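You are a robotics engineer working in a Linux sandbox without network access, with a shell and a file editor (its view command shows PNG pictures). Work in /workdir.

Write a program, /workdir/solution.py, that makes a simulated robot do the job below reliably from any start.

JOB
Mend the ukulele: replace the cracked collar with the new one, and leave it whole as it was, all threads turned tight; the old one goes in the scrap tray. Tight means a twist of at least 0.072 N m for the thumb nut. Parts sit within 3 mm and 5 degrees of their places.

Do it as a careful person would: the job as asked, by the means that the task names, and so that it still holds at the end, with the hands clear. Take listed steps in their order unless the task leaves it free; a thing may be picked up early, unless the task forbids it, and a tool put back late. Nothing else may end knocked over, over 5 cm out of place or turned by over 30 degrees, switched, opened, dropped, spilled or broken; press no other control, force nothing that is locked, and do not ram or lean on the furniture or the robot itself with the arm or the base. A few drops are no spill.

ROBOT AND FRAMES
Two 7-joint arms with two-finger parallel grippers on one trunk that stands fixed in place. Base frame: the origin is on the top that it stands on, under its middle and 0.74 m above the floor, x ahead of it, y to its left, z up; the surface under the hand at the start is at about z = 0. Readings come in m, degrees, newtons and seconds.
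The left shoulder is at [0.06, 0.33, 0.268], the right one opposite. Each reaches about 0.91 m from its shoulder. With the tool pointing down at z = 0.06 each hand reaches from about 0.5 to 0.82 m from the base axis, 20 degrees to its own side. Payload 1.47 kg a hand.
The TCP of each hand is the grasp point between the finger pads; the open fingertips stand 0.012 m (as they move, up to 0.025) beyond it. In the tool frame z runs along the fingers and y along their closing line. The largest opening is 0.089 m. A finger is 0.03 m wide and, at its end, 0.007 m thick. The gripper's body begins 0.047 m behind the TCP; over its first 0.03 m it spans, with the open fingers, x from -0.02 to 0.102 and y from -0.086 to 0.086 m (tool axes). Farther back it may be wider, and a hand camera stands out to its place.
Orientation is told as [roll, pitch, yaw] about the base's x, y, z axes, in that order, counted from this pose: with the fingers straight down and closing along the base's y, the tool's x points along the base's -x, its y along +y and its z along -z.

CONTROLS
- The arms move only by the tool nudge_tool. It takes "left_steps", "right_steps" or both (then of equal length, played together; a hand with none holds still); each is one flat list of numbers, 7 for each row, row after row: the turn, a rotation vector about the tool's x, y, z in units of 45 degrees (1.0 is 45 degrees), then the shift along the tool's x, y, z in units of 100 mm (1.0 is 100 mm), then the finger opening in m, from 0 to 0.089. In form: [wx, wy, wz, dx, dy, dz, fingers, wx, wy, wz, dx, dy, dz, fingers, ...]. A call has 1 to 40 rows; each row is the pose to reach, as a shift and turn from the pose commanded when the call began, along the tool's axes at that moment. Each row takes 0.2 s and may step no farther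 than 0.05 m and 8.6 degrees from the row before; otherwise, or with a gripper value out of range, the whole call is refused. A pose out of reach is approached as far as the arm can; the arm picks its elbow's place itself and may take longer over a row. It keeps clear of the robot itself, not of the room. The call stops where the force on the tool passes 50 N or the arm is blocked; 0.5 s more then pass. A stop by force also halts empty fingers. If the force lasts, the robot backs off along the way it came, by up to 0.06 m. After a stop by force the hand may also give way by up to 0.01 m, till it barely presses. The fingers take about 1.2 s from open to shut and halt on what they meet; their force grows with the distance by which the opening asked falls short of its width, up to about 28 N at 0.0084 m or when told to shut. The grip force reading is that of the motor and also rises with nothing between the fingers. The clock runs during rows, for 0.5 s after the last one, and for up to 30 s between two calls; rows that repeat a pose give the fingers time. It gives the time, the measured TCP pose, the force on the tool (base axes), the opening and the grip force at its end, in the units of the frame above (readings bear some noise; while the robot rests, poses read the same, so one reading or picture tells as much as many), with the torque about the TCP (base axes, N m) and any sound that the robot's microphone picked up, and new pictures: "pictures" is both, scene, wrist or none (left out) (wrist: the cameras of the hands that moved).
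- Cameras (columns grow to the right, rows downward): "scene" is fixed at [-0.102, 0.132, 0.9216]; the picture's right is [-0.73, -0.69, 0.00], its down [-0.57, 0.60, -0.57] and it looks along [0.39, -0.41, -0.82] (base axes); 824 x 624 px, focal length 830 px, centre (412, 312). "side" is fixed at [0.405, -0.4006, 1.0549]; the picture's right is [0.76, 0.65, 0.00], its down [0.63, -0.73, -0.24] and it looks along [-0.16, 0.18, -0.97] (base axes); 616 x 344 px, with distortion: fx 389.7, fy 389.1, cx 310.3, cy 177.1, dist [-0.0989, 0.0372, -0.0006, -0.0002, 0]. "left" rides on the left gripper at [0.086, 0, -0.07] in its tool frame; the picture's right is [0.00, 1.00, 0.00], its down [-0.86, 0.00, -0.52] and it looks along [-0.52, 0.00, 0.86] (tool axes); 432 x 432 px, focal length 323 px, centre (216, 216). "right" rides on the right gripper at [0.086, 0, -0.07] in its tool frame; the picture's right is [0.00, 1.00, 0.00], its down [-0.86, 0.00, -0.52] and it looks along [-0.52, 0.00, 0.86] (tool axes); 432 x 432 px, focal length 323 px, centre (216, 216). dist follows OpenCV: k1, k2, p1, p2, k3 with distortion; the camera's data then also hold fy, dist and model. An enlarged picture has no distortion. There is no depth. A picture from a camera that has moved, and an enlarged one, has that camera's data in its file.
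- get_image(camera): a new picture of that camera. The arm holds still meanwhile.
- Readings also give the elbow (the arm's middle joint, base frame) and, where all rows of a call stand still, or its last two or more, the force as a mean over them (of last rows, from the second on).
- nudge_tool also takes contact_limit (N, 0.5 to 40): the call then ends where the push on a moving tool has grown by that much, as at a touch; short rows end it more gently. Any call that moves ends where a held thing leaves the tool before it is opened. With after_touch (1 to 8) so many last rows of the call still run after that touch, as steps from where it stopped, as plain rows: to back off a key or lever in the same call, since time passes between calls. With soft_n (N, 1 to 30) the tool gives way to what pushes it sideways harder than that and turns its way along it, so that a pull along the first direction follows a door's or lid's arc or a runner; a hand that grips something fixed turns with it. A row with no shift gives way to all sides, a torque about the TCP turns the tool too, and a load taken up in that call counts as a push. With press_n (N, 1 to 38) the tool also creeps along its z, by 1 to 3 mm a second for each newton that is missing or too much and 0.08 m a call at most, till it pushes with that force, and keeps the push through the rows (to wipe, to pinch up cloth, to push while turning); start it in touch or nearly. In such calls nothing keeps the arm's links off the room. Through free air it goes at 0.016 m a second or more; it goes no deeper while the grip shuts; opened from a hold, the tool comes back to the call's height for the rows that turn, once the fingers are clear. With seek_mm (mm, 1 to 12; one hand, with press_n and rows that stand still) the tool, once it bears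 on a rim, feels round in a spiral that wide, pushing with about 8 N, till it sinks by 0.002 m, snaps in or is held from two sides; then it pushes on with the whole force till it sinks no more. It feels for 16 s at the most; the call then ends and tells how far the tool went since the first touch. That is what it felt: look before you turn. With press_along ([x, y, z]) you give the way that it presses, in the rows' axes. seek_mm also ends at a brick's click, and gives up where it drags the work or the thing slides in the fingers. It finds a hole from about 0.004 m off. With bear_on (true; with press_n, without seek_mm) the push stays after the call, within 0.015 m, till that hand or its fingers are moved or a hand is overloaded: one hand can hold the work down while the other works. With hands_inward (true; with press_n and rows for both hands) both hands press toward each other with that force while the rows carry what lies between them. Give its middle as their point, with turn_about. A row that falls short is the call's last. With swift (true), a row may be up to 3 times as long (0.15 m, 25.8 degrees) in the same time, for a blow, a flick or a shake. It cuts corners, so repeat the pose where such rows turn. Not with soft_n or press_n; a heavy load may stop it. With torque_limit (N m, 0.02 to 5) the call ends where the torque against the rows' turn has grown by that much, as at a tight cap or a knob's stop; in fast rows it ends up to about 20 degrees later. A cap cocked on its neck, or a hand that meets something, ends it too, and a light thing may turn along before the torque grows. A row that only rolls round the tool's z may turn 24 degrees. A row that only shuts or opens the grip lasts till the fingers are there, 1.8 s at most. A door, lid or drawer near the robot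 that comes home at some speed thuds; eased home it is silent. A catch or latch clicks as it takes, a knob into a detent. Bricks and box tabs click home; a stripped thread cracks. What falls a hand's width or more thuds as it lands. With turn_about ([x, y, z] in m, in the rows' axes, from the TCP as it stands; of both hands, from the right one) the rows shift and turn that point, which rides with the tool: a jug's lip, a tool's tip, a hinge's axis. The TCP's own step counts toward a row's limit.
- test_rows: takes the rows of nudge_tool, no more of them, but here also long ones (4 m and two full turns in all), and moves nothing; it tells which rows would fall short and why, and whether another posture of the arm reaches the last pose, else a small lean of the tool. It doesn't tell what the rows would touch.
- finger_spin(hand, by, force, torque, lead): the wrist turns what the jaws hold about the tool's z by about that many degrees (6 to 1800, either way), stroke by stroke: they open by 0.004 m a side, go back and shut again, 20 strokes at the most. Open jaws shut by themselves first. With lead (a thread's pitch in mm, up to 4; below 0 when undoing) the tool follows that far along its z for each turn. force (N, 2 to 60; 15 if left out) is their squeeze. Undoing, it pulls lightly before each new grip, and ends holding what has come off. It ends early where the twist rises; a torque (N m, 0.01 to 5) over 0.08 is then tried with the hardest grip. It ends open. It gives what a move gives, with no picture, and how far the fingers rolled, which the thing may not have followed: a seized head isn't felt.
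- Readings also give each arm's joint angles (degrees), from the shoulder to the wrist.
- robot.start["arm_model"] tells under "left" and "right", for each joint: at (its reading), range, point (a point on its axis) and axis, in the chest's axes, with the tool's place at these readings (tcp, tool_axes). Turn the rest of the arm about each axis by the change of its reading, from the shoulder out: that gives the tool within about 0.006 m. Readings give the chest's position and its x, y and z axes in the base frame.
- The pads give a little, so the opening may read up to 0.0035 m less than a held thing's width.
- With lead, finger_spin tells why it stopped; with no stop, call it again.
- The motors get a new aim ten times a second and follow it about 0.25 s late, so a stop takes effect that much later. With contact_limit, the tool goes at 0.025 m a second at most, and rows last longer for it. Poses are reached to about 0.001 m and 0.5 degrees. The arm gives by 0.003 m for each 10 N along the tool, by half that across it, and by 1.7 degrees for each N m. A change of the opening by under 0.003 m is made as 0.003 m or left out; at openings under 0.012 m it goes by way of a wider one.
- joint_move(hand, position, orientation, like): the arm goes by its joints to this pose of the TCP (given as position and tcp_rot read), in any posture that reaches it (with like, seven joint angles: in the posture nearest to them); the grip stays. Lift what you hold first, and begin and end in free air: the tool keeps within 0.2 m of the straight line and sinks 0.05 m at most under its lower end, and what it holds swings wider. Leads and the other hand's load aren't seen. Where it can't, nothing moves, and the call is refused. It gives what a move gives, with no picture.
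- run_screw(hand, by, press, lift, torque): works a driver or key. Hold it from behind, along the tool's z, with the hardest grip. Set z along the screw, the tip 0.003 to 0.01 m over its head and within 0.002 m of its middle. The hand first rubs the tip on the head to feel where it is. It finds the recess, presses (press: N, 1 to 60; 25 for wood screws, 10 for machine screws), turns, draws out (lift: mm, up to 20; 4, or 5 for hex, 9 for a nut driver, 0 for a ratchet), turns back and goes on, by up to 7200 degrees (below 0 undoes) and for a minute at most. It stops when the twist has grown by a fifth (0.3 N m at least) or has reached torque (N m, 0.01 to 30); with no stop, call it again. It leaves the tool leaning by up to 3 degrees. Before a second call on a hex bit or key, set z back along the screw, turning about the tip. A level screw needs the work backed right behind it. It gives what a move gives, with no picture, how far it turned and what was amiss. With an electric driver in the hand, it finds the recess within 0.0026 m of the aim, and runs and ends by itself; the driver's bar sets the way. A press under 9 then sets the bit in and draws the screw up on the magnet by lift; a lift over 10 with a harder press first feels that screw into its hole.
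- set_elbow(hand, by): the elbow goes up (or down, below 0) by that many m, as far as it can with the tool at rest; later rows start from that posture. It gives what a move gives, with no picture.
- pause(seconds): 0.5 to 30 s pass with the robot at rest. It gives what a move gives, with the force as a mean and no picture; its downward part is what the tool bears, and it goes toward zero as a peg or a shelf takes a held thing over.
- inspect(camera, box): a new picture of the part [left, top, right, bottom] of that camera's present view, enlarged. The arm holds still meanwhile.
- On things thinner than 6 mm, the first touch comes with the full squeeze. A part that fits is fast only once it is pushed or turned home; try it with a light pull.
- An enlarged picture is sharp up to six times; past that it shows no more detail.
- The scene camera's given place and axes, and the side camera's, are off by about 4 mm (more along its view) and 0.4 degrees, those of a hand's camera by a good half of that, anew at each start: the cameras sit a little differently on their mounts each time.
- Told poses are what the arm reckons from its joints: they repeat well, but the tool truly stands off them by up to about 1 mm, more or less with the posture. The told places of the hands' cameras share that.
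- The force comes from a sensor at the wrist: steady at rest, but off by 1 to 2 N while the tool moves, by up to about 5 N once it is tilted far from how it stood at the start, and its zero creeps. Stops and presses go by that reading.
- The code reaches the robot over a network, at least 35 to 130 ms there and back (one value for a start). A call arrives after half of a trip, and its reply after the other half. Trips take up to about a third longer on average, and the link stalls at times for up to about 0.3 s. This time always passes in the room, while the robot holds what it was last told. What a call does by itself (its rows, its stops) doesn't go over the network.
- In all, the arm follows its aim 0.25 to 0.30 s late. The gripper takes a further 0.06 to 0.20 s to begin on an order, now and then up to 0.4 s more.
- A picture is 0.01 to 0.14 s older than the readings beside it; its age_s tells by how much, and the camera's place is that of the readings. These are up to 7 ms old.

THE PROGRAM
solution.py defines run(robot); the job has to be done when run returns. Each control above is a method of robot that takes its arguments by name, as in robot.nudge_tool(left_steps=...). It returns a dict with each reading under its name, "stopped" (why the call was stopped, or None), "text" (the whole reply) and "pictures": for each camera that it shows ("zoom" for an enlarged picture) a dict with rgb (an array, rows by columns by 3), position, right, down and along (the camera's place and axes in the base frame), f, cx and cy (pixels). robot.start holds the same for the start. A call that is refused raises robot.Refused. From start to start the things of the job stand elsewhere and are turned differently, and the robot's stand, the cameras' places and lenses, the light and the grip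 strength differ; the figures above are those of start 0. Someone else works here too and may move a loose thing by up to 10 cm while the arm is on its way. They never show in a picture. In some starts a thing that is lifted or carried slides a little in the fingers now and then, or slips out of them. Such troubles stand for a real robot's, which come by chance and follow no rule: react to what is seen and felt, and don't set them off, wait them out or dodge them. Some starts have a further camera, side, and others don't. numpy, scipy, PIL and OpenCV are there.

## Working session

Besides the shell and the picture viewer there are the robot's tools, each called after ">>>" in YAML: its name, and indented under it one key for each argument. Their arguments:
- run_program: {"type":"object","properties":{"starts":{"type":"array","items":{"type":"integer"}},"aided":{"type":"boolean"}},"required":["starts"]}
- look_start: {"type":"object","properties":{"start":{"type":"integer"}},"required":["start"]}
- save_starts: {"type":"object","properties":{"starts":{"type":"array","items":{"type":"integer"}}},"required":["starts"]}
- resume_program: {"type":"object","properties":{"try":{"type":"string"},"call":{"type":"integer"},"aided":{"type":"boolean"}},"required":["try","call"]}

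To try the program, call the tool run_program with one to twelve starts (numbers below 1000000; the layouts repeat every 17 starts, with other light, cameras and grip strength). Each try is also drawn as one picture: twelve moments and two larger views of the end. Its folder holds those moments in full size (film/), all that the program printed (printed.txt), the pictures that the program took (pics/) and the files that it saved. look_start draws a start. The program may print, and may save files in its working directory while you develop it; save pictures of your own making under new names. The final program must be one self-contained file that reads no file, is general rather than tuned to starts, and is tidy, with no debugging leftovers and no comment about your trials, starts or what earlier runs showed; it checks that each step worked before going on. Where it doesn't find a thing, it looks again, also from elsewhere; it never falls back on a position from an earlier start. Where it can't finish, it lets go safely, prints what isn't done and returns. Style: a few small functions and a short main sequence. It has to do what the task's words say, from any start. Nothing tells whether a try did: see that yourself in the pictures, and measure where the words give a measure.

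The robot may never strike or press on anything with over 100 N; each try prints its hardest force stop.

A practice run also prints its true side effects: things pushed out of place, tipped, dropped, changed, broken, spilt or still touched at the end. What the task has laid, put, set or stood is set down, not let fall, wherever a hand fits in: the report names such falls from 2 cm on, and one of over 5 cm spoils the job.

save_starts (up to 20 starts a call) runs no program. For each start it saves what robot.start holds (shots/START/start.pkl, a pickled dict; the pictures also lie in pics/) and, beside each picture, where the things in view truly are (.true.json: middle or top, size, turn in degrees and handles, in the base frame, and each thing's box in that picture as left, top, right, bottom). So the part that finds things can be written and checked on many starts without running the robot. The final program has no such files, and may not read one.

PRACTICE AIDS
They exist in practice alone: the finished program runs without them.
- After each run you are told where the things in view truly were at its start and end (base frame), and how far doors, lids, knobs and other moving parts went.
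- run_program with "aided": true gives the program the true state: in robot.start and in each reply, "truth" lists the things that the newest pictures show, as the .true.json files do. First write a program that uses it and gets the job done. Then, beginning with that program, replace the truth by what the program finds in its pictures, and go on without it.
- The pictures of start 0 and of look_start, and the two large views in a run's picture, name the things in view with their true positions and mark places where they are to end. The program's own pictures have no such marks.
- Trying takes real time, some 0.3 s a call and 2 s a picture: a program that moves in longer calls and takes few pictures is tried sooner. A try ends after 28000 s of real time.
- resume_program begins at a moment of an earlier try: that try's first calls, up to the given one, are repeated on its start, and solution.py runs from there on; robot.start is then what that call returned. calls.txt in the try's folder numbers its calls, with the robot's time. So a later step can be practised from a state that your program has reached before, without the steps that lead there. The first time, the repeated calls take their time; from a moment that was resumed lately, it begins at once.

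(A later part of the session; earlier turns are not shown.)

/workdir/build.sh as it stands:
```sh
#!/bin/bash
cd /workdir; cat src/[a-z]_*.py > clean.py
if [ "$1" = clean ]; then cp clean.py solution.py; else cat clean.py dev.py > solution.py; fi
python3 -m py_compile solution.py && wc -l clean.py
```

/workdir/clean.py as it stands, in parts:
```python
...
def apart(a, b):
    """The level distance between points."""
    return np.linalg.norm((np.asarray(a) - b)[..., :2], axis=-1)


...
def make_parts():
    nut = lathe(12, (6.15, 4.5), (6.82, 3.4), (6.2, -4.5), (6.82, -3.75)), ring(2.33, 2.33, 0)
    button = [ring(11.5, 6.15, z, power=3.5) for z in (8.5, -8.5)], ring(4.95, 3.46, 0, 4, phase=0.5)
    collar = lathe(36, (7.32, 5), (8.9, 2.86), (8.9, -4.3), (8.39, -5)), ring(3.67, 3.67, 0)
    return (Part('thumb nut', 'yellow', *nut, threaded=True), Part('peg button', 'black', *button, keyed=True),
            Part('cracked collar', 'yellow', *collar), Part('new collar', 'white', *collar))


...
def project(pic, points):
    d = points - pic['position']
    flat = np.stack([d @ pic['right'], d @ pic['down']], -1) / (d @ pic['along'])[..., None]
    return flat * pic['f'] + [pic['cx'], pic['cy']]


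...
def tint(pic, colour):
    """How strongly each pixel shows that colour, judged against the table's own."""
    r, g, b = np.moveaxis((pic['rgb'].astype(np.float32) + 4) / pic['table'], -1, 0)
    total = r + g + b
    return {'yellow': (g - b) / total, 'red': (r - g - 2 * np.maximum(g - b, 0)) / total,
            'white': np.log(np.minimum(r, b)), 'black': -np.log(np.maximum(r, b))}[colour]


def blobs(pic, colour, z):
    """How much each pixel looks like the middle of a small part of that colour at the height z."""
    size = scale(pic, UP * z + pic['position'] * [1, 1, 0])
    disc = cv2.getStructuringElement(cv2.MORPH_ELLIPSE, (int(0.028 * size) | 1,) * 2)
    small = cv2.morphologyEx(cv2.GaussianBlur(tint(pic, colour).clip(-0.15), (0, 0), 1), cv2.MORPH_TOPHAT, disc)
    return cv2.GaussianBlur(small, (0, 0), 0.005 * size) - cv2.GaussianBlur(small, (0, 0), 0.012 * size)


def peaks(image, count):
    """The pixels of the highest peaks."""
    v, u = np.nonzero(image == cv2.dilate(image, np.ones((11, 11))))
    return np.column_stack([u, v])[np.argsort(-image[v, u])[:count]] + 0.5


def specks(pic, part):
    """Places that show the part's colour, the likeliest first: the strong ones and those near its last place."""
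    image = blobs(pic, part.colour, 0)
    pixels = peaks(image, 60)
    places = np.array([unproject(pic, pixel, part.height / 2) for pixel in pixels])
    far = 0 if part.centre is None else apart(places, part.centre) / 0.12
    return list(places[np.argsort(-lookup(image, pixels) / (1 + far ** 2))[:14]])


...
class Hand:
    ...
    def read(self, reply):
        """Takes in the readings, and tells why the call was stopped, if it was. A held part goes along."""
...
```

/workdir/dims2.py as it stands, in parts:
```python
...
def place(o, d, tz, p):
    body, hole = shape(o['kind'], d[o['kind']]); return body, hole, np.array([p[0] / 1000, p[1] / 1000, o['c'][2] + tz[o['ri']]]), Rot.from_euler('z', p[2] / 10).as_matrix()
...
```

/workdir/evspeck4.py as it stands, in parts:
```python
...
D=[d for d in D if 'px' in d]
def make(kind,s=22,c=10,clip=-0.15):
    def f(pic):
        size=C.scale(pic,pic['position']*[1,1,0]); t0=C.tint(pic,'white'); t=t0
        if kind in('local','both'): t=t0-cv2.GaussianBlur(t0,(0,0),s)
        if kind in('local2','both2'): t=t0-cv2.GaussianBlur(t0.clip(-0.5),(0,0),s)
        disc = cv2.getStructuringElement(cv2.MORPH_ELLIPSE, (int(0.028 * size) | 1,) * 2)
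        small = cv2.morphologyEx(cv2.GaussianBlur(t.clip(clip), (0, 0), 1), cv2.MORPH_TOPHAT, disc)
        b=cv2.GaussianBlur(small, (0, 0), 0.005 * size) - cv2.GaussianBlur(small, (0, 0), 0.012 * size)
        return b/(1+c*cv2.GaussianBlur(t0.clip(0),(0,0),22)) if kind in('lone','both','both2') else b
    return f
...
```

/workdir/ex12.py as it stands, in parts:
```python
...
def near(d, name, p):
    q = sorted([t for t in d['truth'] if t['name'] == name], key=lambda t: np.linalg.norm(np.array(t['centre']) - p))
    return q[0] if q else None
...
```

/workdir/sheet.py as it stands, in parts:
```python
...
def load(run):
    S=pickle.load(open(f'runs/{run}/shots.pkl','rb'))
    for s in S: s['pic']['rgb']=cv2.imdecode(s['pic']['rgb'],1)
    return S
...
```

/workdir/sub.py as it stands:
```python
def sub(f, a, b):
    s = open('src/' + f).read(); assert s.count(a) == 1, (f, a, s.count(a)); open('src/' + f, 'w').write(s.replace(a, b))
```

```bash
cd /workdir && python3 - <<'E'
s=open('evspeck4.py').read()
head=s[:s.index('def make(')]
body='''
ALL=pickle.load(open('speckset.pkl','rb')); O={}
for d in ALL:
    if d['name']!='new collar':
        d['pic']=dict(d['pic'],rgb=cv2.imdecode(d['pic']['rgb'],1)); d['px']=C.project(d['pic'],d['true']); O.setdefault(d['name'],[]).append(d)
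def make(k,r=16,clip=-0.5):
    def f(pic,col):
        t=cv2.GaussianBlur(C.tint(pic,col).clip(clip),(0,0),1)
        ring=cv2.circle(np.zeros((2*r+1,)*2,np.uint8),(r,r),r,1)
        return C.blobs(pic,col,0)+k*cv2.GaussianBlur((t-cv2.dilate(t,ring)).clip(0),(0,0),4)
    return f
for label,f in [('old',make(0))]+[(f'k{k} r{r} {c}',make(k,r,c)) for k in (1,3) for r in (14,18) for c in (-0.3,-0.6,-9)]:
    line=[]
    for S,dim,col in ((D,1,'white'),(D,0.6,'white'),(E,1,'white'),(E,0.8,'white'),(O['peg button'],1,'black'),(O['thumb nut'],1,'yellow')):
        r=[]
        for d in S:
            t=d['px']; m=1-(1-dim)*np.exp(-((xx-t[0])**2+(yy-t[1])**2)/2/60**2)
            px=C.peaks(f(dict(d['pic'],rgb=(d['pic']['rgb']*m[...,None]).astype(np.uint8)),col),60); near=np.linalg.norm(px-t,axis=1)<9
            r.append(int(near.argmax()) if near.any() else 99)
        line.append(f"{np.mean(np.minimum(r,20)):.1f} {sorted(r)[::-1][:3]}")
    print(f'{label:12}',' | '.join(line))
'''
open('evspeck5.py','w').write(head+body)
E
python3 evspeck5.py
```

```text
old          3.1 [19, 15, 14] | 18.6 [99, 99, 99] | 10.0 [33, 26, 22] | 10.8 [33, 32, 29] | 0.2 [2, 2, 1] | 1.2 [4, 3, 2]
k1 r14 -0.3  0.1 [2, 2, 1] | 9.0 [99, 99, 99] | 3.8 [31, 28, 25] | 3.8 [33, 32, 28] | 0.0 [0, 0, 0] | 1.0 [2, 2, 1]
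k1 r14 -0.6  0.0 [1, 1, 0] | 3.2 [20, 14, 13] | 4.1 [30, 29, 28] | 4.1 [37, 35, 30] | 0.0 [1, 1, 0] | 1.0 [2, 2, 1]
k1 r14 -9    0.1 [2, 1, 0] | 2.2 [14, 14, 14] | 4.8 [32, 28, 27] | 4.9 [37, 33, 32] | 0.0 [1, 1, 0] | 1.0 [2, 2, 1]
k1 r18 -0.3  0.2 [2, 2, 1] | 9.0 [99, 99, 99] | 4.1 [31, 30, 25] | 4.0 [35, 33, 27] | 0.0 [0, 0, 0] | 1.1 [3, 2, 2]
k1 r18 -0.6  0.1 [1, 1, 1] | 3.9 [20, 16, 15] | 4.5 [30, 30, 27] | 4.5 [37, 35, 30] | 0.0 [0, 0, 0] | 1.1 [3, 2, 2]
k1 r18 -9    0.1 [2, 1, 1] | 2.8 [16, 15, 15] | 5.4 [32, 29, 27] | 5.7 [38, 35, 32] | 0.0 [0, 0, 0] | 1.1 [3, 2, 2]
k3 r14 -0.3  0.0 [1, 1, 0] | 3.6 [99, 47, 45] | 2.9 [29, 28, 27] | 2.8 [33, 29, 26] | 0.0 [1, 1, 0] | 0.9 [2, 1, 1]
k3 r14 -0.6  0.0 [1, 0, 0] | 0.7 [2, 2, 2] | 3.2 [31, 31, 30] | 3.2 [36, 36, 29] | 0.1 [1, 1, 1] | 0.9 [2, 1, 1]
k3 r14 -9    0.3 [2, 2, 2] | 0.8 [4, 4, 4] | 4.3 [35, 32, 31] | 4.5 [42, 39, 30] | 0.1 [1, 1, 1] | 0.9 [2, 1, 1]
k3 r18 -0.3  0.0 [1, 1, 0] | 3.5 [99, 50, 47] | 3.0 [30, 27, 27] | 3.0 [38, 33, 26] | 0.0 [0, 0, 0] | 1.1 [3, 2, 2]
k3 r18 -0.6  0.2 [2, 2, 2] | 1.1 [4, 3, 3] | 4.1 [32, 31, 28] | 4.1 [38, 38, 27] | 0.0 [0, 0, 0] | 1.1 [3, 2, 2]
k3 r18 -9    0.3 [2, 2, 2] | 1.0 [6, 5, 5] | 5.1 [36, 33, 31] | 5.3 [45, 42, 31] | 0.0 [0, 0, 0] | 1.1 [3, 2, 2]
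```

```bash
cd /workdir && cp clean.py clean_old.py && python3 - <<'E'
from sub import sub
sub('d_find.py', '''    """Places that show the part's colour, the likeliest first: the strong ones and those near its last place."""
    image = blobs(pic, part.colour, 0)
''', '''    """Places that show the part's colour, the likeliest first: strong ones, lone ones and those near its last place."""
    colour = cv2.GaussianBlur(tint(pic, part.colour).clip(-0.6), (0, 0), 1)
    around = cv2.dilate(colour, cv2.circle(np.zeros((29, 29), np.uint8), (14, 14), 14, 1))
    image = blobs(pic, part.colour, 0) + 3 * cv2.GaussianBlur((colour - around).clip(0), (0, 0), 4)
''')
sub('d_find.py', "[:14])", "[:20])")
E
./build.sh clean && awk 'length>120' solution.py | wc -l && cat > evspeck6.py <<'E'
import pickle, cv2, numpy as np, glob, json
import clean as N, clean_old as O
D=pickle.load(open('speckset.pkl','rb'))
for d in D: d['pic']=dict(d['pic'],rgb=cv2.imdecode(d['pic']['rgb'],1))
# the first overview of each unaided try with the clean build
TRUE={0:(0.323,0.044),1:(0.181,0.025),2:(0.133,-0.217),3:(0.21,0.028),4:(0.196,0.102),5:(0.22,-0.056),6:(0.287,0.066),7:(0.173,-0.08),8:(0.15,0.015),9:(0.215,0.111),10:(0.368,0.02),11:(0.235,-0.008),12:(0.059,-0.14),13:(0.161,0.063),14:(0.217,-0.077),15:(0.227,0.018),16:(0.202,0.02)}
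for r in sorted(glob.glob('runs/05[23]_start*')):
    f=sorted(glob.glob(r+'/pics/*_left.png'))[1]; j=json.load(open(f[:-3]+'json'))
    pic={k:(np.array(v) if isinstance(v,list) else v) for k,v in j.items()}; pic['rgb']=cv2.imread(f)[...,::-1].copy(); pic['table']=np.median(pic['rgb'],axis=(0,1)).astype(np.float32)+4
    D.append(dict(name='new collar',pic=pic,prior=None,true=np.array([*TRUE[int(r.split('start')[1])%17],0.009]),run=r))
for C in O,N:
    parts={p.name:p for p in C.make_parts()}; R={}
    for d in D:
        p=parts[d['name']]; p.centre=d['prior']; t=C.project(d['pic'],d['true'])
        if t.min()<12 or t.max()>420: continue
        near=np.linalg.norm(C.project(d['pic'],np.array(C.specks(d['pic'],p)))-t,axis=1)<9
        moved=d['prior'] is not None and C.apart(d['prior'],d['true'])>0.01
        R.setdefault((p.name,bool(moved)),[]).append(int(near.argmax()) if near.any() else 99)
    print(C.__name__)
    for n,r in sorted(R.items()): print('   ',n,len(r),sorted(r)[::-1][:10])
E
python3 evspeck6.py
```

```text
799 clean.py
0
clean_old
    ('new collar', False) 70 [99, 99, 99, 13, 9, 7, 7, 5, 5, 4]
    ('new collar', True) 7 [8, 4, 0, 0, 0, 0, 0]
    ('peg button', False) 53 [0, 0, 0, 0, 0, 0, 0, 0, 0, 0]
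    ('peg button', True) 15 [2, 0, 0, 0, 0, 0, 0, 0, 0, 0]
    ('thumb nut', False) 60 [1, 1, 1, 1, 1, 1, 1, 1, 1, 0]
    ('thumb nut', True) 41 [9, 6, 5, 4, 4, 3, 3, 3, 3, 3]
clean
    ('new collar', False) 70 [0, 0, 0, 0, 0, 0, 0, 0, 0, 0]
    ('new collar', True) 7 [3, 2, 1, 0, 0, 0, 0]
    ('peg button', False) 53 [0, 0, 0, 0, 0, 0, 0, 0, 0, 0]
    ('peg button', True) 15 [2, 0, 0, 0, 0, 0, 0, 0, 0, 0]
    ('thumb nut', False) 60 [1, 1, 1, 1, 1, 1, 1, 1, 1, 0]
    ('thumb nut', True) 41 [4, 4, 3, 2, 2, 2, 2, 2, 1, 1]Traceback (most recent call last):
  File "<stdin>", line 9, in <module>
  File "/workdir/sub.py", line 2, in sub
    s = open('src/' + f).read(); assert s.count(a) == 1, (f, a, s.count(a)); open('src/' + f, 'w').write(s.replace(a, b))
                                        ^^^^^^^^^^^^^^^
AssertionError: ('d_find.py', '[:14])', 0)
```

```bash
cd /workdir && awk '/put_on thumb nut/{p=1} p' runs/054_start205/log.txt | grep -v " err \| J \[\| JM " | cut -c1-170 | sed -n 1,75p
```

```text
 446.5 #196 put_on thumb nut
 446.5 #196 pick thumb nut
 446.5 #196 search thumb nut
 454.2   #202 [46] sight thumb nut  True [0.81, 0.75, 0.88] [160.8, -131.4, 42.1] yaw 24.3 tilt 0.0 
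 457.7   #204 [47] sight thumb nut  True [0.74, 0.69, 0.87] [150.5, -139.5, 5.4] yaw 26.7 tilt 180.0 
 460.5 #205 roomiest [150.5, -139.5, 5.4]
 460.5    pose [150.5, -139.5, 5.4] [0.0, 0.0, 0.0] 12
 464.1   #209 [48] sight thumb nut  True [0.74, 0.42, 0.88] [149.7, -140.3, 5.4] yaw 1.2 tilt 180.0 
 470.0 #210 nudge_tool {'contact_limit': 5}  [149.7, -140.8, 49.1] [0.2, 0.1, 11.8] gap 0.0315 F [-0.1, 0.5, 0.1] 
 470.0   #211 [49] sight thumb nut  True [0.78, 0.5, 0.89] [149.7, -140.3, 5.3] yaw 11.6 tilt 180.0 
 473.9 #212 nudge_tool {'contact_limit': 5}  [149.7, -140.3, 29.3] [0.2, 0.1, 11.8] gap 0.0315 F [-0.2, 0.4, 0.3] 
 478.4 #214 put thumb nut [243.3, -120.8, 78.0]
 481.9   #218 [50] sight thumb nut held True [0.73] [243.6, -120.7, 94.4] yaw 3.5 tilt 1.5 [-0.4, 0.1, -1.1]
 485.2 #220 nudge_tool {'contact_limit': 3}  [242.3, -120.7, 99.3] [-0.1, -1.6, -0.4] gap 0.0132 F [-0.1, 0.4, 0.0] 
 485.2 TROUBLE in put the thumb nut does not catch its thread, so it is upside down
 485.2 TROUBLE in put_on the thumb nut does not catch its thread, so it is upside down
 486.4 #221 put_on thumb nut
 486.4 #221 tip_up thumb nut
 486.4 #221 roomiest
 486.4    pose [150.0, -230.0, 12.0] [-240.0, -160.0, 0.0] -1
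 496.9 #226 nudge_tool {'contact_limit': 5}  [170.1, -230.2, 40.0] [0.0, 51.9, -0.9] gap 0.0132 F [0.3, 0.6, 1.0] 
 498.3 #227 nudge_tool {'contact_limit': 3}  [170.3, -230.2, 33.4] [0.0, 51.9, -0.9] gap 0.0132 F [0.6, 0.5, 1.0] stopped in row 4 (left hand): the force on the tool chan
 503.0 #230 pick thumb nut
 503.0 #230 search thumb nut
 507.8   #235 [52] sight thumb nut  True [0.7, 0.53, 0.36] [142.5, -226.8, 4.5] yaw 19.8 tilt 0.0 
 511.4   #237 [53] sight thumb nut  True [0.77, 0.59, 0.84] [142.0, -226.1, 4.5] yaw 13.4 tilt 0.0 
 515.0 #238 roomiest [142.3, -225.6, 5.2]
 515.0   test_rows left hand would fall short: row 10, 11 (row 10: the arm would meet the robot's body; short by 0.017 m and 3.0 degrees; no clear posture reaches the las
 515.0   test_rows left hand would fall short: row 10, 11 (row 10: the arm would meet the robot's body; short by 0.033 m and 5.0 degrees; no clear posture reaches the las
 515.0   test_rows left hand would fall short: row 10, 11 (row 10: the arm would meet the robot's body; short by 0.039 m and 5.0 degrees; no clear posture reaches the las
 515.0   test_rows left hand would fall short: row 10, 11 (row 10: the arm would meet the other arm; short by 0.03 m and 4.0 degrees; no clear posture reaches the last po
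 515.0    pose [142.3, -225.6, 5.2] [0.0, 0.0, 0.0] -119
 522.9   #246 [54] sight thumb nut  True [0.78, 0.6, 0.85] [143.7, -225.9, 4.5] yaw 12.1 tilt 0.0 
 529.2 #247 nudge_tool {'contact_limit': 5}  [148.3, -217.4, 46.5] [-0.1, -20.0, -118.5] gap 0.0315 F [-0.3, 0.5, 0.1] 
 529.2   #248 [55] sight thumb nut  True [0.69, 0.56, 0.83] [143.4, -226.0, 4.5] yaw 8.5 tilt 180.0 
 533.1 #249 nudge_tool {'contact_limit': 5}  [146.8, -217.2, 29.8] [-0.3, -20.0, -111.4] gap 0.0315 F [-0.2, 0.4, 0.3] 
 537.6 #251 tip_up thumb nut
 537.6 #251 roomiest
 537.6    pose [390.0, -40.0, 12.0] [240.0, 100.0, 0.0] -88
 550.5 #257 nudge_tool {'contact_limit': 5}  [391.0, -60.2, 39.9] [0.1, 51.8, -88.3] gap 0.0135 F [1.0, 0.2, 1.4] 
 552.5 #258 nudge_tool {'contact_limit': 3}  [390.4, -59.9, 27.3] [0.0, 51.9, -88.3] gap 0.0135 F [1.0, 0.7, 2.1] stopped in row 7 (left hand): the force on the tool chan
 557.3 #261 pick thumb nut
 557.3 #261 search thumb nut
 565.5   #266 [57] sight thumb nut  True [0.47, 0.88, 0.46] [392.2, -41.5, 6.6] yaw -260.8 tilt 90.0 
 568.7   #268 [58] sight thumb nut  True [0.53, 0.89, 0.51] [392.4, -41.7, 6.6] yaw -261.2 tilt 90.0 
 571.5 #269 roomiest [392.4, -41.7, 6.6]
 571.5    pose [392.4, -41.7, 6.6] [0.0, 0.0, 0.0] -81
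 578.9   #273 [59] sight thumb nut  True [0.63, 0.87, 0.57] [392.0, -40.5, 6.6] yaw -261.3 tilt 90.0 
 585.1 #274 nudge_tool {'contact_limit': 5}  [390.5, -31.9, 47.9] [0.0, -19.9, -81.1] gap 0.0307 F [-0.3, 0.4, -0.2] 
 585.1   #275 [60] sight thumb nut  True [0.59, 0.84, 0.56] [391.7, -40.8, 6.6] yaw -260.9 tilt 90.0 
 588.6 #276 nudge_tool {'contact_limit': 5}  [390.6, -32.2, 29.7] [0.0, -19.9, -81.1] gap 0.0307 F [-0.2, 0.6, -0.2] 
 593.0 #278 tip_up thumb nut
 593.0 #278 roomiest
 593.0    pose [150.0, -240.0, 12.0] [0.0, -100.0, 0.0] -1
 594.5 REFUSED joint_move it found no way there; nothing moved
 595.8 TROUBLE in tip_up the hand cannot get there
 595.8 TROUBLE in put_on the hand cannot get there
 597.2 #282 put_on thumb nut
 597.2 #282 tip_up thumb nut
 597.2 #282 roomiest
 597.2    pose [160.0, -210.0, 12.0] [10.0, -70.0, 0.0] -20
 612.6 #287 nudge_tool {'contact_limit': 5}  [178.9, -216.5, 39.7] [-0.1, 51.7, -19.5] gap 0.0125 F [1.1, 0.1, 1.2] 
 614.0 #288 nudge_tool {'contact_limit': 3}  [179.3, -217.1, 33.4] [-0.1, 51.7, -19.4] gap 0.0125 F [1.2, 0.4, 0.4] stopped in row 4 (left hand): the force on the tool ch
 618.8 #291 pick thumb nut
 618.8 #291 search thumb nut
 622.9   #296 [62] sight thumb nut  True [0.92] [162.8, -211.1, 4.5] yaw 16.6 tilt 0.0 
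 624.4   #298 [63] sight thumb nut  True [0.92] [162.6, -211.3, 4.5] yaw -5.4 tilt 0.0 
 625.7 #299 roomiest [162.6, -211.3, 4.5]
 625.7    pose [156.8, -219.5, 4.5] [-5.8, -8.1, 0.0] -125
 633.4   #303 [64] sight thumb nut  True [0.93] [163.7, -211.6, 4.8] yaw 1.7 tilt 0.0 
 637.7 #304 nudge_tool {'contact_limit': 5}  [158.1, -220.0, 48.3] [0.0, -0.1, -125.5] gap 0.0315 F [0.2, 0.0, 0.1] 
 637.7   #305 [65] sight thumb nut  True [0.89] [163.6, -211.7, 4.5] yaw 1.5 tilt 0.0 
 639.8 #306 nudge_tool {'contact_limit': 5}  [157.7, -219.7, 27.8] [0.0, -0.1, -118.5] gap 0.0315 F [0.4, 0.2, 0.2] 
 644.2 #308 put thumb nut [243.3, -120.8, 78.0]
 652.2   #312 [66] sight thumb nut held True [0.72] [232.4, -121.1, 95.5] yaw 14.6 tilt 0.6 [10.4, 0.2, -2.7]
```

```bash
cd /workdir && ./build.sh clean && diff solution_v4.py solution.py; grep -n "open(\|truth\|_log\|pickle" solution.py; md5sum solution.py
```

```text
799 clean.py
263,264c263,266
<     """Places that show the part's colour, the likeliest first: the strong ones and those near its last place."""
<     image = blobs(pic, part.colour, 0)
---
>     """Places that show the part's colour, the likeliest first: strong ones, lone ones and those near its last place."""
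>     colour = cv2.GaussianBlur(tint(pic, part.colour).clip(-0.6), (0, 0), 1)
>     around = cv2.dilate(colour, cv2.circle(np.zeros((29, 29), np.uint8), (14, 14), 14, 1))
>     image = blobs(pic, part.colour, 0) + 3 * cv2.GaussianBlur((colour - around).clip(0), (0, 0), 4)
458a461,462
>     if part.keyed and axes[:, 0] @ part.axes[:, 0] < 0:   # and so do the button's
>         axes = axes @ turned(180)
715a720
>     """Puts the part on the peg, a keyed one the same way round as it was."""
717c722,723
<     put(hand, peg, part, part.home + UP * THREAD * part.threaded, peg.yaw)
---
>     reverse = part.keyed and part.axes[:, 1] @ hand.axes[:, 1] < 0 and hand.reaches(peg.top, tool(peg.yaw + 180))
>     put(hand, peg, part, part.home + UP * THREAD * part.threaded, peg.yaw + 180 * reverse)
4c1a500e7ad21bd78f97adaf44a58dbd  solution.py
```

>>> run_program:
  starts: [102019,119063,136085,153120,170157,187193,204229,238298,255326,272373]

```text
start 102019: the program ran to its end; ended at 662 s after 236 calls; force stops 0; side effects: none; picture: runs/055_start102019/film.png
truly, at the start (base frame, m): collar middle [0.133, -0.217, 0.009], turned -64.0 degrees; peg button middle [0.258, -0.196, 0.06], turned -45.0 degrees; collar middle [0.288, -0.166, 0.047], turned -45.0 degrees; peg button middle [0.288, -0.166, 0.06], turned -45.0 degrees; collar middle [0.222, -0.16, 0.047], turned -45.0 degrees; peg button middle [0.222, -0.16, 0.06], turned -45.0 degrees; collar middle [0.252, -0.13, 0.047], turned -45.0 degrees; peg button middle [0.252, -0.13, 0.06], turned -45.0 degrees; thumb nut middle [0.258, -0.196, 0.073], turned -45.0 degrees; thumb nut middle [0.288, -0.166, 0.073], turned -45.0 degrees; thumb nut middle [0.222, -0.16, 0.073], turned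 -45.0 degrees; thumb nut middle [0.252, -0.13, 0.073], turned -45.0 degrees; cracked collar middle [0.258, -0.196, 0.047], turned -45.0 degrees; koa scrap top [0.182, -0.029, 0.004], turned 62.0 degrees; leaflet middle [0.536, -0.045, 0.133], turned -35.0 degrees; scrap tray middle [0.182, -0.029, 0.01], turned 62.0 degrees
truly, at the end (base frame, m): collar middle [0.258, -0.197, 0.047], turned 133.0 degrees; peg button middle [0.258, -0.196, 0.06], turned -44.0 degrees; collar middle [0.288, -0.166, 0.047], turned -45.0 degrees; peg button middle [0.288, -0.166, 0.06], turned -45.0 degrees; collar middle [0.222, -0.16, 0.047], turned -45.0 degrees; peg button middle [0.222, -0.16, 0.06], turned -45.0 degrees; collar middle [0.252, -0.13, 0.047], turned -45.0 degrees; peg button middle [0.252, -0.13, 0.06], turned -45.0 degrees; thumb nut middle [0.258, -0.196, 0.073], turned 124.0 degrees; thumb nut middle [0.288, -0.166, 0.073], turned -45.0 degrees; thumb nut middle [0.222, -0.16, 0.073], turned -45.0 degrees; thumb nut middle [0.252, -0.13, 0.073], turned -45.0 degrees; cracked collar middle [0.181, -0.028, 0.009], turned -96.0 degrees; koa scrap top [0.182, -0.029, 0.004], turned 62.0 degrees; leaflet middle [0.536, -0.045, 0.133], turned -35.0 degrees; scrap tray middle [0.182, -0.029, 0.01], turned 62.0 degrees

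start 119063: the program ran to its end; ended at 679 s after 236 calls; force stops 0; side effects: none; picture: runs/055_start119063/film.png
truly, at the start (base frame, m): collar middle [0.059, -0.14, 0.009], turned -67.0 degrees; peg button middle [0.258, -0.196, 0.06], turned -45.0 degrees; collar middle [0.288, -0.166, 0.047], turned -45.0 degrees; peg button middle [0.288, -0.166, 0.06], turned -45.0 degrees; collar middle [0.222, -0.16, 0.047], turned -45.0 degrees; peg button middle [0.222, -0.16, 0.06], turned -45.0 degrees; collar middle [0.252, -0.13, 0.047], turned -45.0 degrees; peg button middle [0.252, -0.13, 0.06], turned -45.0 degrees; thumb nut middle [0.258, -0.196, 0.073], turned -45.0 degrees; thumb nut middle [0.288, -0.166, 0.073], turned -45.0 degrees; thumb nut middle [0.222, -0.16, 0.073], turned -45.0 degrees; thumb nut middle [0.252, -0.13, 0.073], turned -45.0 degrees; cracked collar middle [0.258, -0.196, 0.047], turned -45.0 degrees; koa scrap top [0.191, -0.019, 0.004], turned 31.0 degrees; leaflet middle [0.473, 0.055, 0.133], turned -45.0 degrees; wax tin middle [0.714, -0.566, 0.017], turned -57.0 degrees
truly, at the end (base frame, m): collar middle [0.258, -0.196, 0.047], turned -177.0 degrees; peg button middle [0.258, -0.196, 0.06], turned -45.0 degrees; collar middle [0.288, -0.166, 0.047], turned -45.0 degrees; peg button middle [0.288, -0.166, 0.06], turned -45.0 degrees; collar middle [0.222, -0.16, 0.047], turned -45.0 degrees; peg button middle [0.222, -0.16, 0.06], turned -45.0 degrees; collar middle [0.252, -0.13, 0.047], turned -45.0 degrees; peg button middle [0.252, -0.13, 0.06], turned -45.0 degrees; thumb nut middle [0.258, -0.196, 0.073], turned -67.0 degrees; thumb nut middle [0.288, -0.166, 0.073], turned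 -45.0 degrees; thumb nut middle [0.222, -0.16, 0.073], turned -45.0 degrees; thumb nut middle [0.252, -0.13, 0.073], turned -45.0 degrees; cracked collar middle [0.191, -0.017, 0.009], turned -106.0 degrees; koa scrap top [0.191, -0.019, 0.004], turned 31.0 degrees; leaflet middle [0.473, 0.055, 0.133], turned -45.0 degrees; scrap tray middle [0.191, -0.019, 0.01], turned 31.0 degrees

start 136085: the program ran to its end; ended at 678 s after 238 calls; force stops 0; side effects: none; picture: runs/055_start136085/film.png
truly, at the start (base frame, m): collar middle [0.323, 0.044, 0.009], turned -112.0 degrees; peg button middle [0.294, -0.171, 0.06], turned -90.0 degrees; collar middle [0.336, -0.171, 0.047], turned -90.0 degrees; peg button middle [0.336, -0.171, 0.06], turned -90.0 degrees; collar middle [0.294, -0.12, 0.047], turned -90.0 degrees; peg button middle [0.294, -0.12, 0.06], turned -90.0 degrees; collar middle [0.336, -0.12, 0.047], turned -90.0 degrees; peg button middle [0.336, -0.12, 0.06], turned -90.0 degrees; thumb nut middle [0.294, -0.171, 0.073], turned -90.0 degrees; thumb nut middle [0.336, -0.171, 0.073], turned -90.0 degrees; thumb nut middle [0.294, -0.12, 0.073], turned -90.0 degrees; thumb nut middle [0.336, -0.12, 0.073], turned -90.0 degrees; cracked collar middle [0.294, -0.171, 0.047], turned -90.0 degrees; koa scrap top [0.094, -0.136, 0.004], turned -75.0 degrees; leaflet middle [0.593, -0.091, 0.133], turned -75.0 degrees; blue tray middle [0.323, 0.044, 0.005], turned -112.0 degrees
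truly, at the end (base frame, m): collar middle [0.294, -0.171, 0.047], turned -111.0 degrees; peg button middle [0.294, -0.171, 0.06], turned -90.0 degrees; collar middle [0.336, -0.171, 0.047], turned -90.0 degrees; peg button middle [0.336, -0.171, 0.06], turned -90.0 degrees; collar middle [0.294, -0.12, 0.047], turned -90.0 degrees; peg button middle [0.294, -0.12, 0.06], turned -90.0 degrees; collar middle [0.336, -0.12, 0.047], turned -90.0 degrees; peg button middle [0.336, -0.12, 0.06], turned -90.0 degrees; thumb nut middle [0.294, -0.171, 0.073], turned 82.0 degrees; thumb nut middle [0.336, -0.171, 0.073], turned -90.0 degrees; thumb nut middle [0.294, -0.12, 0.073], turned -90.0 degrees; thumb nut middle [0.336, -0.12, 0.073], turned -90.0 degrees; cracked collar middle [0.094, -0.136, 0.009], turned 127.0 degrees; koa scrap top [0.094, -0.136, 0.004], turned -75.0 degrees; wax tin middle [0.355, -0.755, 0.017], turned -102.0 degrees; blue tray middle [0.323, 0.044, 0.005], turned -112.0 degrees

start 153120: the program ran to its end; ended at 713 s after 250 calls; force stops 0; side effects: none; picture: runs/055_start153120/film.png
truly, at the start (base frame, m): collar middle [0.181, 0.025, 0.009], turned -107.0 degrees; peg button middle [0.244, -0.121, 0.06], turned -90.0 degrees; collar middle [0.286, -0.121, 0.047], turned -90.0 degrees; peg button middle [0.286, -0.121, 0.06], turned -90.0 degrees; collar middle [0.244, -0.07, 0.047], turned -90.0 degrees; peg button middle [0.244, -0.07, 0.06], turned -90.0 degrees; collar middle [0.286, -0.07, 0.047], turned -90.0 degrees; peg button middle [0.286, -0.07, 0.06], turned -90.0 degrees; thumb nut middle [0.244, -0.121, 0.073], turned -90.0 degrees; thumb nut middle [0.286, -0.121, 0.073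], turned -90.0 degrees; thumb nut middle [0.244, -0.07, 0.073], turned -90.0 degrees; thumb nut middle [0.286, -0.07, 0.073], turned -90.0 degrees; cracked collar middle [0.244, -0.121, 0.047], turned -90.0 degrees; koa scrap top [0.338, 0.062, 0.004], turned -94.0 degrees; leaflet middle [0.55, -0.109, 0.133], turned -107.0 degrees; scrap tray middle [0.338, 0.062, 0.01], turned -94.0 degrees
truly, at the end (base frame, m): collar middle [0.244, -0.121, 0.047], turned -111.0 degrees; peg button middle [0.244, -0.121, 0.06], turned -90.0 degrees; collar middle [0.286, -0.121, 0.047], turned -90.0 degrees; peg button middle [0.286, -0.121, 0.06], turned -90.0 degrees; collar middle [0.244, -0.07, 0.047], turned -90.0 degrees; peg button middle [0.244, -0.07, 0.06], turned -90.0 degrees; collar middle [0.286, -0.07, 0.047], turned -90.0 degrees; peg button middle [0.286, -0.07, 0.06], turned -90.0 degrees; thumb nut middle [0.244, -0.121, 0.073], turned 84.0 degrees; thumb nut middle [0.286, -0.121, 0.073], turned -90.0 degrees; thumb nut middle [0.244, -0.07, 0.073], turned -90.0 degrees; thumb nut middle [0.286, -0.07, 0.073], turned -90.0 degrees; cracked collar middle [0.34, 0.06, 0.009], turned -76.0 degrees; koa scrap top [0.338, 0.062, 0.004], turned -94.0 degrees; wax tin middle [0.305, -0.705, 0.017], turned -102.0 degrees; scrap tray middle [0.338, 0.062, 0.01], turned -94.0 degrees

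start 170157: the program ran to its end; ended at 675 s after 238 calls; force stops 0; side effects: none; picture: runs/055_start170157/film.png
truly, at the start (base frame, m): collar middle [0.196, 0.102, 0.009], turned -113.0 degrees; peg button middle [0.194, -0.121, 0.06], turned -90.0 degrees; collar middle [0.236, -0.121, 0.047], turned -90.0 degrees; peg button middle [0.236, -0.121, 0.06], turned -90.0 degrees; collar middle [0.194, -0.07, 0.047], turned -90.0 degrees; peg button middle [0.194, -0.07, 0.06], turned -90.0 degrees; collar middle [0.236, -0.07, 0.047], turned -90.0 degrees; peg button middle [0.236, -0.07, 0.06], turned -90.0 degrees; thumb nut middle [0.194, -0.121, 0.073], turned -90.0 degrees; thumb nut middle [0.236, -0.121, 0.073], turned -90.0 degrees; thumb nut middle [0.194, -0.07, 0.073], turned -90.0 degrees; thumb nut middle [0.236, -0.07, 0.073], turned -90.0 degrees; cracked collar middle [0.194, -0.121, 0.047], turned -90.0 degrees; koa scrap top [0.309, -0.085, 0.004], turned -4.0 degrees; leaflet middle [0.53, -0.21, 0.133], turned -84.0 degrees; scrap tray middle [0.309, -0.085, 0.01], turned -4.0 degrees
truly, at the end (base frame, m): collar middle [0.194, -0.122, 0.047], turned -97.0 degrees; peg button middle [0.194, -0.121, 0.06], turned -89.0 degrees; collar middle [0.236, -0.121, 0.047], turned -90.0 degrees; peg button middle [0.236, -0.121, 0.06], turned -90.0 degrees; collar middle [0.194, -0.07, 0.047], turned -90.0 degrees; peg button middle [0.194, -0.07, 0.06], turned -90.0 degrees; collar middle [0.236, -0.07, 0.047], turned -90.0 degrees; peg button middle [0.236, -0.07, 0.06], turned -90.0 degrees; thumb nut middle [0.194, -0.121, 0.073], turned -141.0 degrees; thumb nut middle [0.236, -0.121, 0.073], turned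 -90.0 degrees; thumb nut middle [0.194, -0.07, 0.073], turned -90.0 degrees; thumb nut middle [0.236, -0.07, 0.073], turned -90.0 degrees; cracked collar middle [0.308, -0.085, 0.009], turned 116.0 degrees; koa scrap top [0.309, -0.085, 0.004], turned -4.0 degrees; scrap tray middle [0.309, -0.085, 0.01], turned -4.0 degrees; wax tin middle [0.255, -0.705, 0.017], turned -102.0 degrees

start 187193: the program ran to its end; ended at 706 s after 238 calls; force stops 0; side effects: none; picture: runs/055_start187193/film.png
truly, at the start (base frame, m): collar middle [0.287, 0.066, 0.009], turned -95.0 degrees; peg button middle [0.194, -0.171, 0.06], turned -90.0 degrees; collar middle [0.236, -0.171, 0.047], turned -90.0 degrees; peg button middle [0.236, -0.171, 0.06], turned -90.0 degrees; collar middle [0.194, -0.12, 0.047], turned -90.0 degrees; peg button middle [0.194, -0.12, 0.06], turned -90.0 degrees; collar middle [0.236, -0.12, 0.047], turned -90.0 degrees; peg button middle [0.236, -0.12, 0.06], turned -90.0 degrees; thumb nut middle [0.194, -0.171, 0.073], turned -90.0 degrees; thumb nut middle [0.236, -0.171, 0.073], turned -90.0 degrees; thumb nut middle [0.194, -0.12, 0.073], turned -90.0 degrees; thumb nut middle [0.236, -0.12, 0.073], turned -90.0 degrees; cracked collar middle [0.194, -0.171, 0.047], turned -90.0 degrees; koa scrap top [0.344, -0.117, 0.004], turned 71.0 degrees; leaflet middle [0.532, -0.248, 0.133], turned -95.0 degrees; scrap tray middle [0.344, -0.117, 0.01], turned 71.0 degrees
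truly, at the end (base frame, m): collar middle [0.194, -0.172, 0.047], turned -101.0 degrees; peg button middle [0.194, -0.171, 0.06], turned -90.0 degrees; collar middle [0.236, -0.171, 0.047], turned -90.0 degrees; peg button middle [0.236, -0.171, 0.06], turned -90.0 degrees; collar middle [0.194, -0.12, 0.047], turned -90.0 degrees; peg button middle [0.194, -0.12, 0.06], turned -90.0 degrees; collar middle [0.236, -0.12, 0.047], turned -90.0 degrees; peg button middle [0.236, -0.12, 0.06], turned -90.0 degrees; thumb nut middle [0.194, -0.171, 0.073], turned -147.0 degrees; thumb nut middle [0.236, -0.171, 0.073], turned -90.0 degrees; thumb nut middle [0.194, -0.12, 0.073], turned -90.0 degrees; thumb nut middle [0.236, -0.12, 0.073], turned -90.0 degrees; cracked collar middle [0.344, -0.117, 0.009], turned 76.0 degrees; koa scrap top [0.344, -0.117, 0.004], turned 71.0 degrees; scrap tray middle [0.344, -0.117, 0.01], turned 71.0 degrees; wax tin middle [0.255, -0.755, 0.017], turned -102.0 degrees

start 204229: the program ran to its end; ended at 691 s after 246 calls; force stops 0; side effects: none; picture: runs/055_start204229/film.png
truly, at the start (base frame, m): collar middle [0.15, 0.015, 0.009], turned -77.0 degrees; peg button middle [0.244, -0.171, 0.06], turned -90.0 degrees; collar middle [0.286, -0.171, 0.047], turned -90.0 degrees; peg button middle [0.286, -0.171, 0.06], turned -90.0 degrees; collar middle [0.244, -0.12, 0.047], turned -90.0 degrees; peg button middle [0.244, -0.12, 0.06], turned -90.0 degrees; collar middle [0.286, -0.12, 0.047], turned -90.0 degrees; peg button middle [0.286, -0.12, 0.06], turned -90.0 degrees; thumb nut middle [0.244, -0.171, 0.073], turned -90.0 degrees; thumb nut middle [0.286, -0.171, 0.073], turned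 -90.0 degrees; thumb nut middle [0.244, -0.12, 0.073], turned -90.0 degrees; thumb nut middle [0.286, -0.12, 0.073], turned -90.0 degrees; cracked collar middle [0.244, -0.171, 0.047], turned -90.0 degrees; koa scrap top [0.377, -0.194, 0.004], turned 90.0 degrees; leaflet middle [0.551, -0.207, 0.133], turned -96.0 degrees; scrap tray middle [0.377, -0.194, 0.01], turned 90.0 degrees
truly, at the end (base frame, m): collar middle [0.244, -0.171, 0.047], turned 102.0 degrees; peg button middle [0.244, -0.171, 0.06], turned -90.0 degrees; collar middle [0.286, -0.171, 0.047], turned -90.0 degrees; peg button middle [0.286, -0.171, 0.06], turned -90.0 degrees; collar middle [0.244, -0.12, 0.047], turned -90.0 degrees; peg button middle [0.244, -0.12, 0.06], turned -90.0 degrees; collar middle [0.286, -0.12, 0.047], turned -90.0 degrees; peg button middle [0.286, -0.12, 0.06], turned -90.0 degrees; thumb nut middle [0.244, -0.171, 0.073], turned 83.0 degrees; thumb nut middle [0.286, -0.171, 0.073], turned -90.0 degrees; thumb nut middle [0.244, -0.12, 0.073], turned -90.0 degrees; thumb nut middle [0.286, -0.12, 0.073], turned -90.0 degrees; cracked collar middle [0.378, -0.196, 0.009], turned 103.0 degrees; koa scrap top [0.377, -0.194, 0.004], turned 90.0 degrees; wax tin middle [0.305, -0.755, 0.017], turned -102.0 degrees; scrap tray middle [0.377, -0.194, 0.01], turned 90.0 degrees

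start 238298: the program ran to its end; ended at 819 s after 337 calls; force stops 0; side effects: none; picture: runs/055_start238298/film.png
truly, at the start (base frame, m): collar middle [0.215, 0.111, 0.009], turned -70.0 degrees; peg button middle [0.244, -0.121, 0.06], turned -90.0 degrees; collar middle [0.286, -0.121, 0.047], turned -90.0 degrees; peg button middle [0.286, -0.121, 0.06], turned -90.0 degrees; collar middle [0.244, -0.07, 0.047], turned -90.0 degrees; peg button middle [0.244, -0.07, 0.06], turned -90.0 degrees; collar middle [0.286, -0.07, 0.047], turned -90.0 degrees; peg button middle [0.286, -0.07, 0.06], turned -90.0 degrees; thumb nut middle [0.244, -0.121, 0.073], turned -90.0 degrees; thumb nut middle [0.286, -0.121, 0.073], turned -90.0 degrees; thumb nut middle [0.244, -0.07, 0.073], turned -90.0 degrees; thumb nut middle [0.286, -0.07, 0.073], turned -90.0 degrees; cracked collar middle [0.244, -0.121, 0.047], turned -90.0 degrees; koa scrap top [0.372, 0.068, 0.004], turned -110.0 degrees; leaflet middle [0.557, -0.123, 0.133], turned -93.0 degrees; scrap tray middle [0.372, 0.068, 0.01], turned -110.0 degrees
truly, at the end (base frame, m): collar middle [0.244, -0.121, 0.047], turned -84.0 degrees; peg button middle [0.324, -0.099, 0.009], turned -14.0 degrees; collar middle [0.286, -0.121, 0.047], turned -90.0 degrees; peg button middle [0.286, -0.121, 0.06], turned -90.0 degrees; collar middle [0.244, -0.07, 0.047], turned -90.0 degrees; peg button middle [0.244, -0.07, 0.06], turned -90.0 degrees; collar middle [0.286, -0.07, 0.047], turned -90.0 degrees; peg button middle [0.286, -0.07, 0.06], turned -90.0 degrees; thumb nut middle [0.159, -0.141, 0.005], turned 89.0 degrees; thumb nut middle [0.286, -0.121, 0.073], turned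 -90.0 degrees; thumb nut middle [0.244, -0.07, 0.073], turned -90.0 degrees; thumb nut middle [0.286, -0.07, 0.073], turned -90.0 degrees; cracked collar middle [0.374, 0.068, 0.009], turned -93.0 degrees; koa scrap top [0.372, 0.068, 0.004], turned -110.0 degrees; leaflet middle [0.557, -0.123, 0.133], turned -93.0 degrees; scrap tray middle [0.372, 0.068, 0.01], turned -110.0 degrees
put_on: the peg button slipped out
put_on: something is in the way of the fingers
put_on: something is in the way of the fingers
put_on: something is in the way of the fingers
put_on: something is in the way of the fingers
put_on: something is in the way of the fingers
put_on: something is in the way of the fingers
put_on: something is in the way of the fingers
put_on: something is in the way of the fingers
put_on: something is in the way of the fingers
I give up
not done: put_on, peg button
not done: put_on, thumb nut
not done: tighten, thumb nut

start 255326: the program ran to its end; ended at 648 s after 254 calls; force stops 0; side effects: none; picture: runs/055_start255326/film.png
truly, at the start (base frame, m): collar middle [0.21, 0.028, 0.009], turned -80.0 degrees; peg button middle [0.294, -0.171, 0.06], turned -90.0 degrees; collar middle [0.336, -0.171, 0.047], turned -90.0 degrees; peg button middle [0.336, -0.171, 0.06], turned -90.0 degrees; collar middle [0.294, -0.12, 0.047], turned -90.0 degrees; peg button middle [0.294, -0.12, 0.06], turned -90.0 degrees; collar middle [0.336, -0.12, 0.047], turned -90.0 degrees; peg button middle [0.336, -0.12, 0.06], turned -90.0 degrees; thumb nut middle [0.294, -0.171, 0.073], turned -90.0 degrees; thumb nut middle [0.336, -0.171, 0.073], turned -90.0 degrees; thumb nut middle [0.294, -0.12, 0.073], turned -90.0 degrees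; thumb nut middle [0.336, -0.12, 0.073], turned -90.0 degrees; cracked collar middle [0.294, -0.171, 0.047], turned -90.0 degrees; koa scrap top [0.444, -0.035, 0.004], turned 153.0 degrees; scrap tray middle [0.444, -0.035, 0.01], turned 153.0 degrees; blue tray middle [0.21, 0.028, 0.005], turned -80.0 degrees
truly, at the end (base frame, m): collar middle [0.295, -0.171, 0.047], turned -95.0 degrees; peg button middle [0.294, -0.171, 0.06], turned -90.0 degrees; collar middle [0.336, -0.171, 0.047], turned -90.0 degrees; peg button middle [0.336, -0.171, 0.06], turned -90.0 degrees; collar middle [0.294, -0.12, 0.047], turned -90.0 degrees; peg button middle [0.294, -0.12, 0.06], turned -90.0 degrees; collar middle [0.336, -0.12, 0.047], turned -90.0 degrees; peg button middle [0.336, -0.12, 0.06], turned -90.0 degrees; thumb nut middle [0.294, -0.171, 0.073], turned 45.0 degrees; thumb nut middle [0.336, -0.171, 0.073], turned -90.0 degrees; thumb nut middle [0.294, -0.12, 0.073], turned -90.0 degrees; thumb nut middle [0.336, -0.12, 0.073], turned -90.0 degrees; cracked collar middle [0.445, -0.035, 0.009], turned -28.0 degrees; koa scrap top [0.444, -0.035, 0.004], turned 153.0 degrees; wax tin middle [0.355, -0.755, 0.017], turned -102.0 degrees; blue tray middle [0.21, 0.028, 0.005], turned -80.0 degrees
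put_on: the thumb nut slipped out

start 272373: the program ran to its end; ended at 700 s after 255 calls; force stops 0; side effects: none; picture: runs/055_start272373/film.png
truly, at the start (base frame, m): collar middle [0.202, 0.02, 0.009], turned -88.0 degrees; peg button middle [0.294, -0.171, 0.06], turned -90.0 degrees; collar middle [0.336, -0.171, 0.047], turned -90.0 degrees; peg button middle [0.336, -0.171, 0.06], turned -90.0 degrees; collar middle [0.294, -0.12, 0.047], turned -90.0 degrees; peg button middle [0.294, -0.12, 0.06], turned -90.0 degrees; collar middle [0.336, -0.12, 0.047], turned -90.0 degrees; peg button middle [0.336, -0.12, 0.06], turned -90.0 degrees; thumb nut middle [0.294, -0.171, 0.073], turned -90.0 degrees; thumb nut middle [0.336, -0.171, 0.073], turned -90.0 degrees; thumb nut middle [0.294, -0.12, 0.073], turned -90.0 degrees; thumb nut middle [0.336, -0.12, 0.073], turned -90.0 degrees; cracked collar middle [0.294, -0.171, 0.047], turned -90.0 degrees; koa scrap top [0.39, 0.06, 0.004], turned -125.0 degrees; scrap tray middle [0.39, 0.06, 0.01], turned -125.0 degrees; leaflet middle [0.596, -0.243, 0.133], turned -94.0 degrees
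truly, at the end (base frame, m): collar middle [0.294, -0.171, 0.047], turned -65.0 degrees; peg button middle [0.294, -0.171, 0.06], turned -90.0 degrees; collar middle [0.336, -0.171, 0.047], turned -90.0 degrees; peg button middle [0.336, -0.171, 0.06], turned -90.0 degrees; collar middle [0.294, -0.12, 0.047], turned -90.0 degrees; peg button middle [0.294, -0.12, 0.06], turned -90.0 degrees; collar middle [0.336, -0.12, 0.047], turned -90.0 degrees; peg button middle [0.336, -0.12, 0.06], turned -90.0 degrees; thumb nut middle [0.294, -0.171, 0.073], turned 69.0 degrees; thumb nut middle [0.336, -0.171, 0.073], turned -90.0 degrees; thumb nut middle [0.294, -0.12, 0.073], turned -90.0 degrees; thumb nut middle [0.336, -0.12, 0.073], turned -90.0 degrees; cracked collar middle [0.393, 0.06, 0.009], turned 45.0 degrees; koa scrap top [0.39, 0.06, 0.004], turned -125.0 degrees; wax tin middle [0.355, -0.755, 0.017], turned -102.0 degrees; blue tray middle [0.202, 0.02, 0.005], turned -88.0 degrees
put_on: the peg button slipped out
```

```bash
cd /workdir && cp solution.py solution_v5.py && rm -rf src_v5 && cp -r src src_v5 && r=runs/055_start238298 && ls $r/pics/*.png | xargs -n1 basename | tr '\n' ' ' | sed 's/.png//g' | cut -c400-; echo; sed -n 160,215p $r/calls.txt | cut -c1-110 | tr '\n' ';'
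```

```text
98_zoom 199_zoom 200_zoom 201_zoom 202_zoom 203_zoom 204_zoom 206_zoom 207_zoom 208_zoom 209_zoom 210_zoom 211_zoom 213_zoom 217_left 218_zoom 219_zoom 220_zoom 221_zoom 222_zoom 224_zoom 225_zoom 226_zoom 227_zoom 228_zoom 229_zoom 230_zoom 232_zoom 233_zoom 237_left 238_zoom 239_zoom 240_zoom 243_zoom 248_zoom 254_left 255_zoom 258_zoom 263_zoom 269_left 270_zoom 273_zoom 278_zoom 284_left 285_zoom 287_zoom 293_zoom 299_left 300_zoom 302_zoom 308_zoom 314_left 315_zoom 317_zoom 322_zoom 328_left 329_zoom 332_zoom 337_zoom 343_left 344_zoom 346_zoom 352_zoom 354_zoom 360_left 361_zoom 363_zoom 369_zoom 

160 396.3 s joint_move;161 397.8 s nudge_tool;162 397.8 s inspect;163 403.5 s nudge_tool;164 403.6 s inspect;165 407.1 s nudge_tool;166 408.6 s nudge_tool;167 411.4 s nudge_tool;168 412.4 s nudge_tool;169 414.5 s joint_move;170 416.1 s nudge_tool;171 417.1 s nudge_tool;172 417.1 s test_rows;173 419.3 s joint_move;174 421.3 s nudge_tool;175 421.4 s get_image;176 421.5 s inspect;177 425.5 s inspect;178 429.5 s inspect;179 433.5 s inspect;180 437.2 s inspect;181 441.1 s inspect;182 445.2 s inspect;183 449.2 s inspect;184 453.2 s inspect;185 457.3 s inspect;186 461.6 s inspect;187 465.7 s inspect;188 469.9 s inspect;189 474.0 s inspect;190 478.8 s test_rows;191 480.0 s joint_move;192 481.0 s nudge_tool;193 481.0 s get_image;194 481.1 s inspect;195 485.2 s inspect;196 489.3 s inspect;197 493.5 s inspect;198 497.5 s inspect;199 501.5 s inspect;200 505.2 s inspect;201 509.0 s inspect;202 512.7 s inspect;203 516.1 s inspect;204 519.9 s inspect;205 524.9 s inspect;206 528.9 s inspect;207 532.8 s inspect;208 538.0 s test_rows;209 539.6 s joint_move;210 540.6 s nudge_tool;211 540.6 s get_image;212 540.8 s inspect;213 546.2 s inspect;214 551.4 s inspect;215 554.8 s nudge_tool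;
```

```bash
cd /workdir && ls runs/055_start238298/pics/*_left.png | xargs -n1 basename | tr '\n' ' '; python3 - <<'E'
from PIL import Image, ImageDraw
import glob
r='runs/055_start238298/pics/'
lefts=[f.split('/')[-1][:-4] for f in sorted(glob.glob(r+'*_left.png'))]
i=lefts.index('217_left')
names=lefts[i-2:i+2]+['240_zoom','248_zoom','293_zoom','352_zoom','354_zoom']
W=432
im=Image.new('RGB',(3*W,3*W))
for k,n in enumerate(names):
    p=Image.open(r+n+'.png').convert('RGB').resize((W,W))
    ImageDraw.Draw(p).text((4,4),n,fill=(255,255,0))
    im.paste(p,((k%3)*W,(k//3)*W))
im.save('m_fail.png')
import json
for n in ['248','263','278','293','308','322','337','352','354','369']:
    d=json.load(open(r+n+'_zoom.json')); print(n,[round(x,3) for x in d['position']],[round(x,2) for x in d['right']])
E
```

```text
000_left.png 006_left.png 053_left.png 093_left.png 119_left.png 144_left.png 174_left.png 197_left.png 217_left.png 237_left.png 254_left.png 269_left.png 284_left.png 299_left.png 314_left.png 328_left.png 343_left.png 360_left.png 248 [0.345, -0.017, 0.195] [0.97, -0.25, -0.0]
263 [0.347, -0.006, 0.195] [0.97, -0.24, 0.0]
278 [0.305, -0.173, 0.195] [-0.97, 0.25, 0.0]
293 [0.342, -0.026, 0.195] [0.97, -0.24, 0.0]
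308 [0.301, -0.193, 0.194] [-0.97, 0.24, -0.0]
322 [0.304, -0.182, 0.195] [-0.97, 0.24, -0.0]
337 [0.345, -0.016, 0.195] [0.97, -0.24, 0.0]
352 [0.347, -0.007, 0.195] [0.97, -0.24, 0.0]
354 [0.348, -0.006, 0.124] [0.97, -0.24, 0.0]
369 [0.342, -0.026, 0.195] [0.97, -0.24, -0.0]
```

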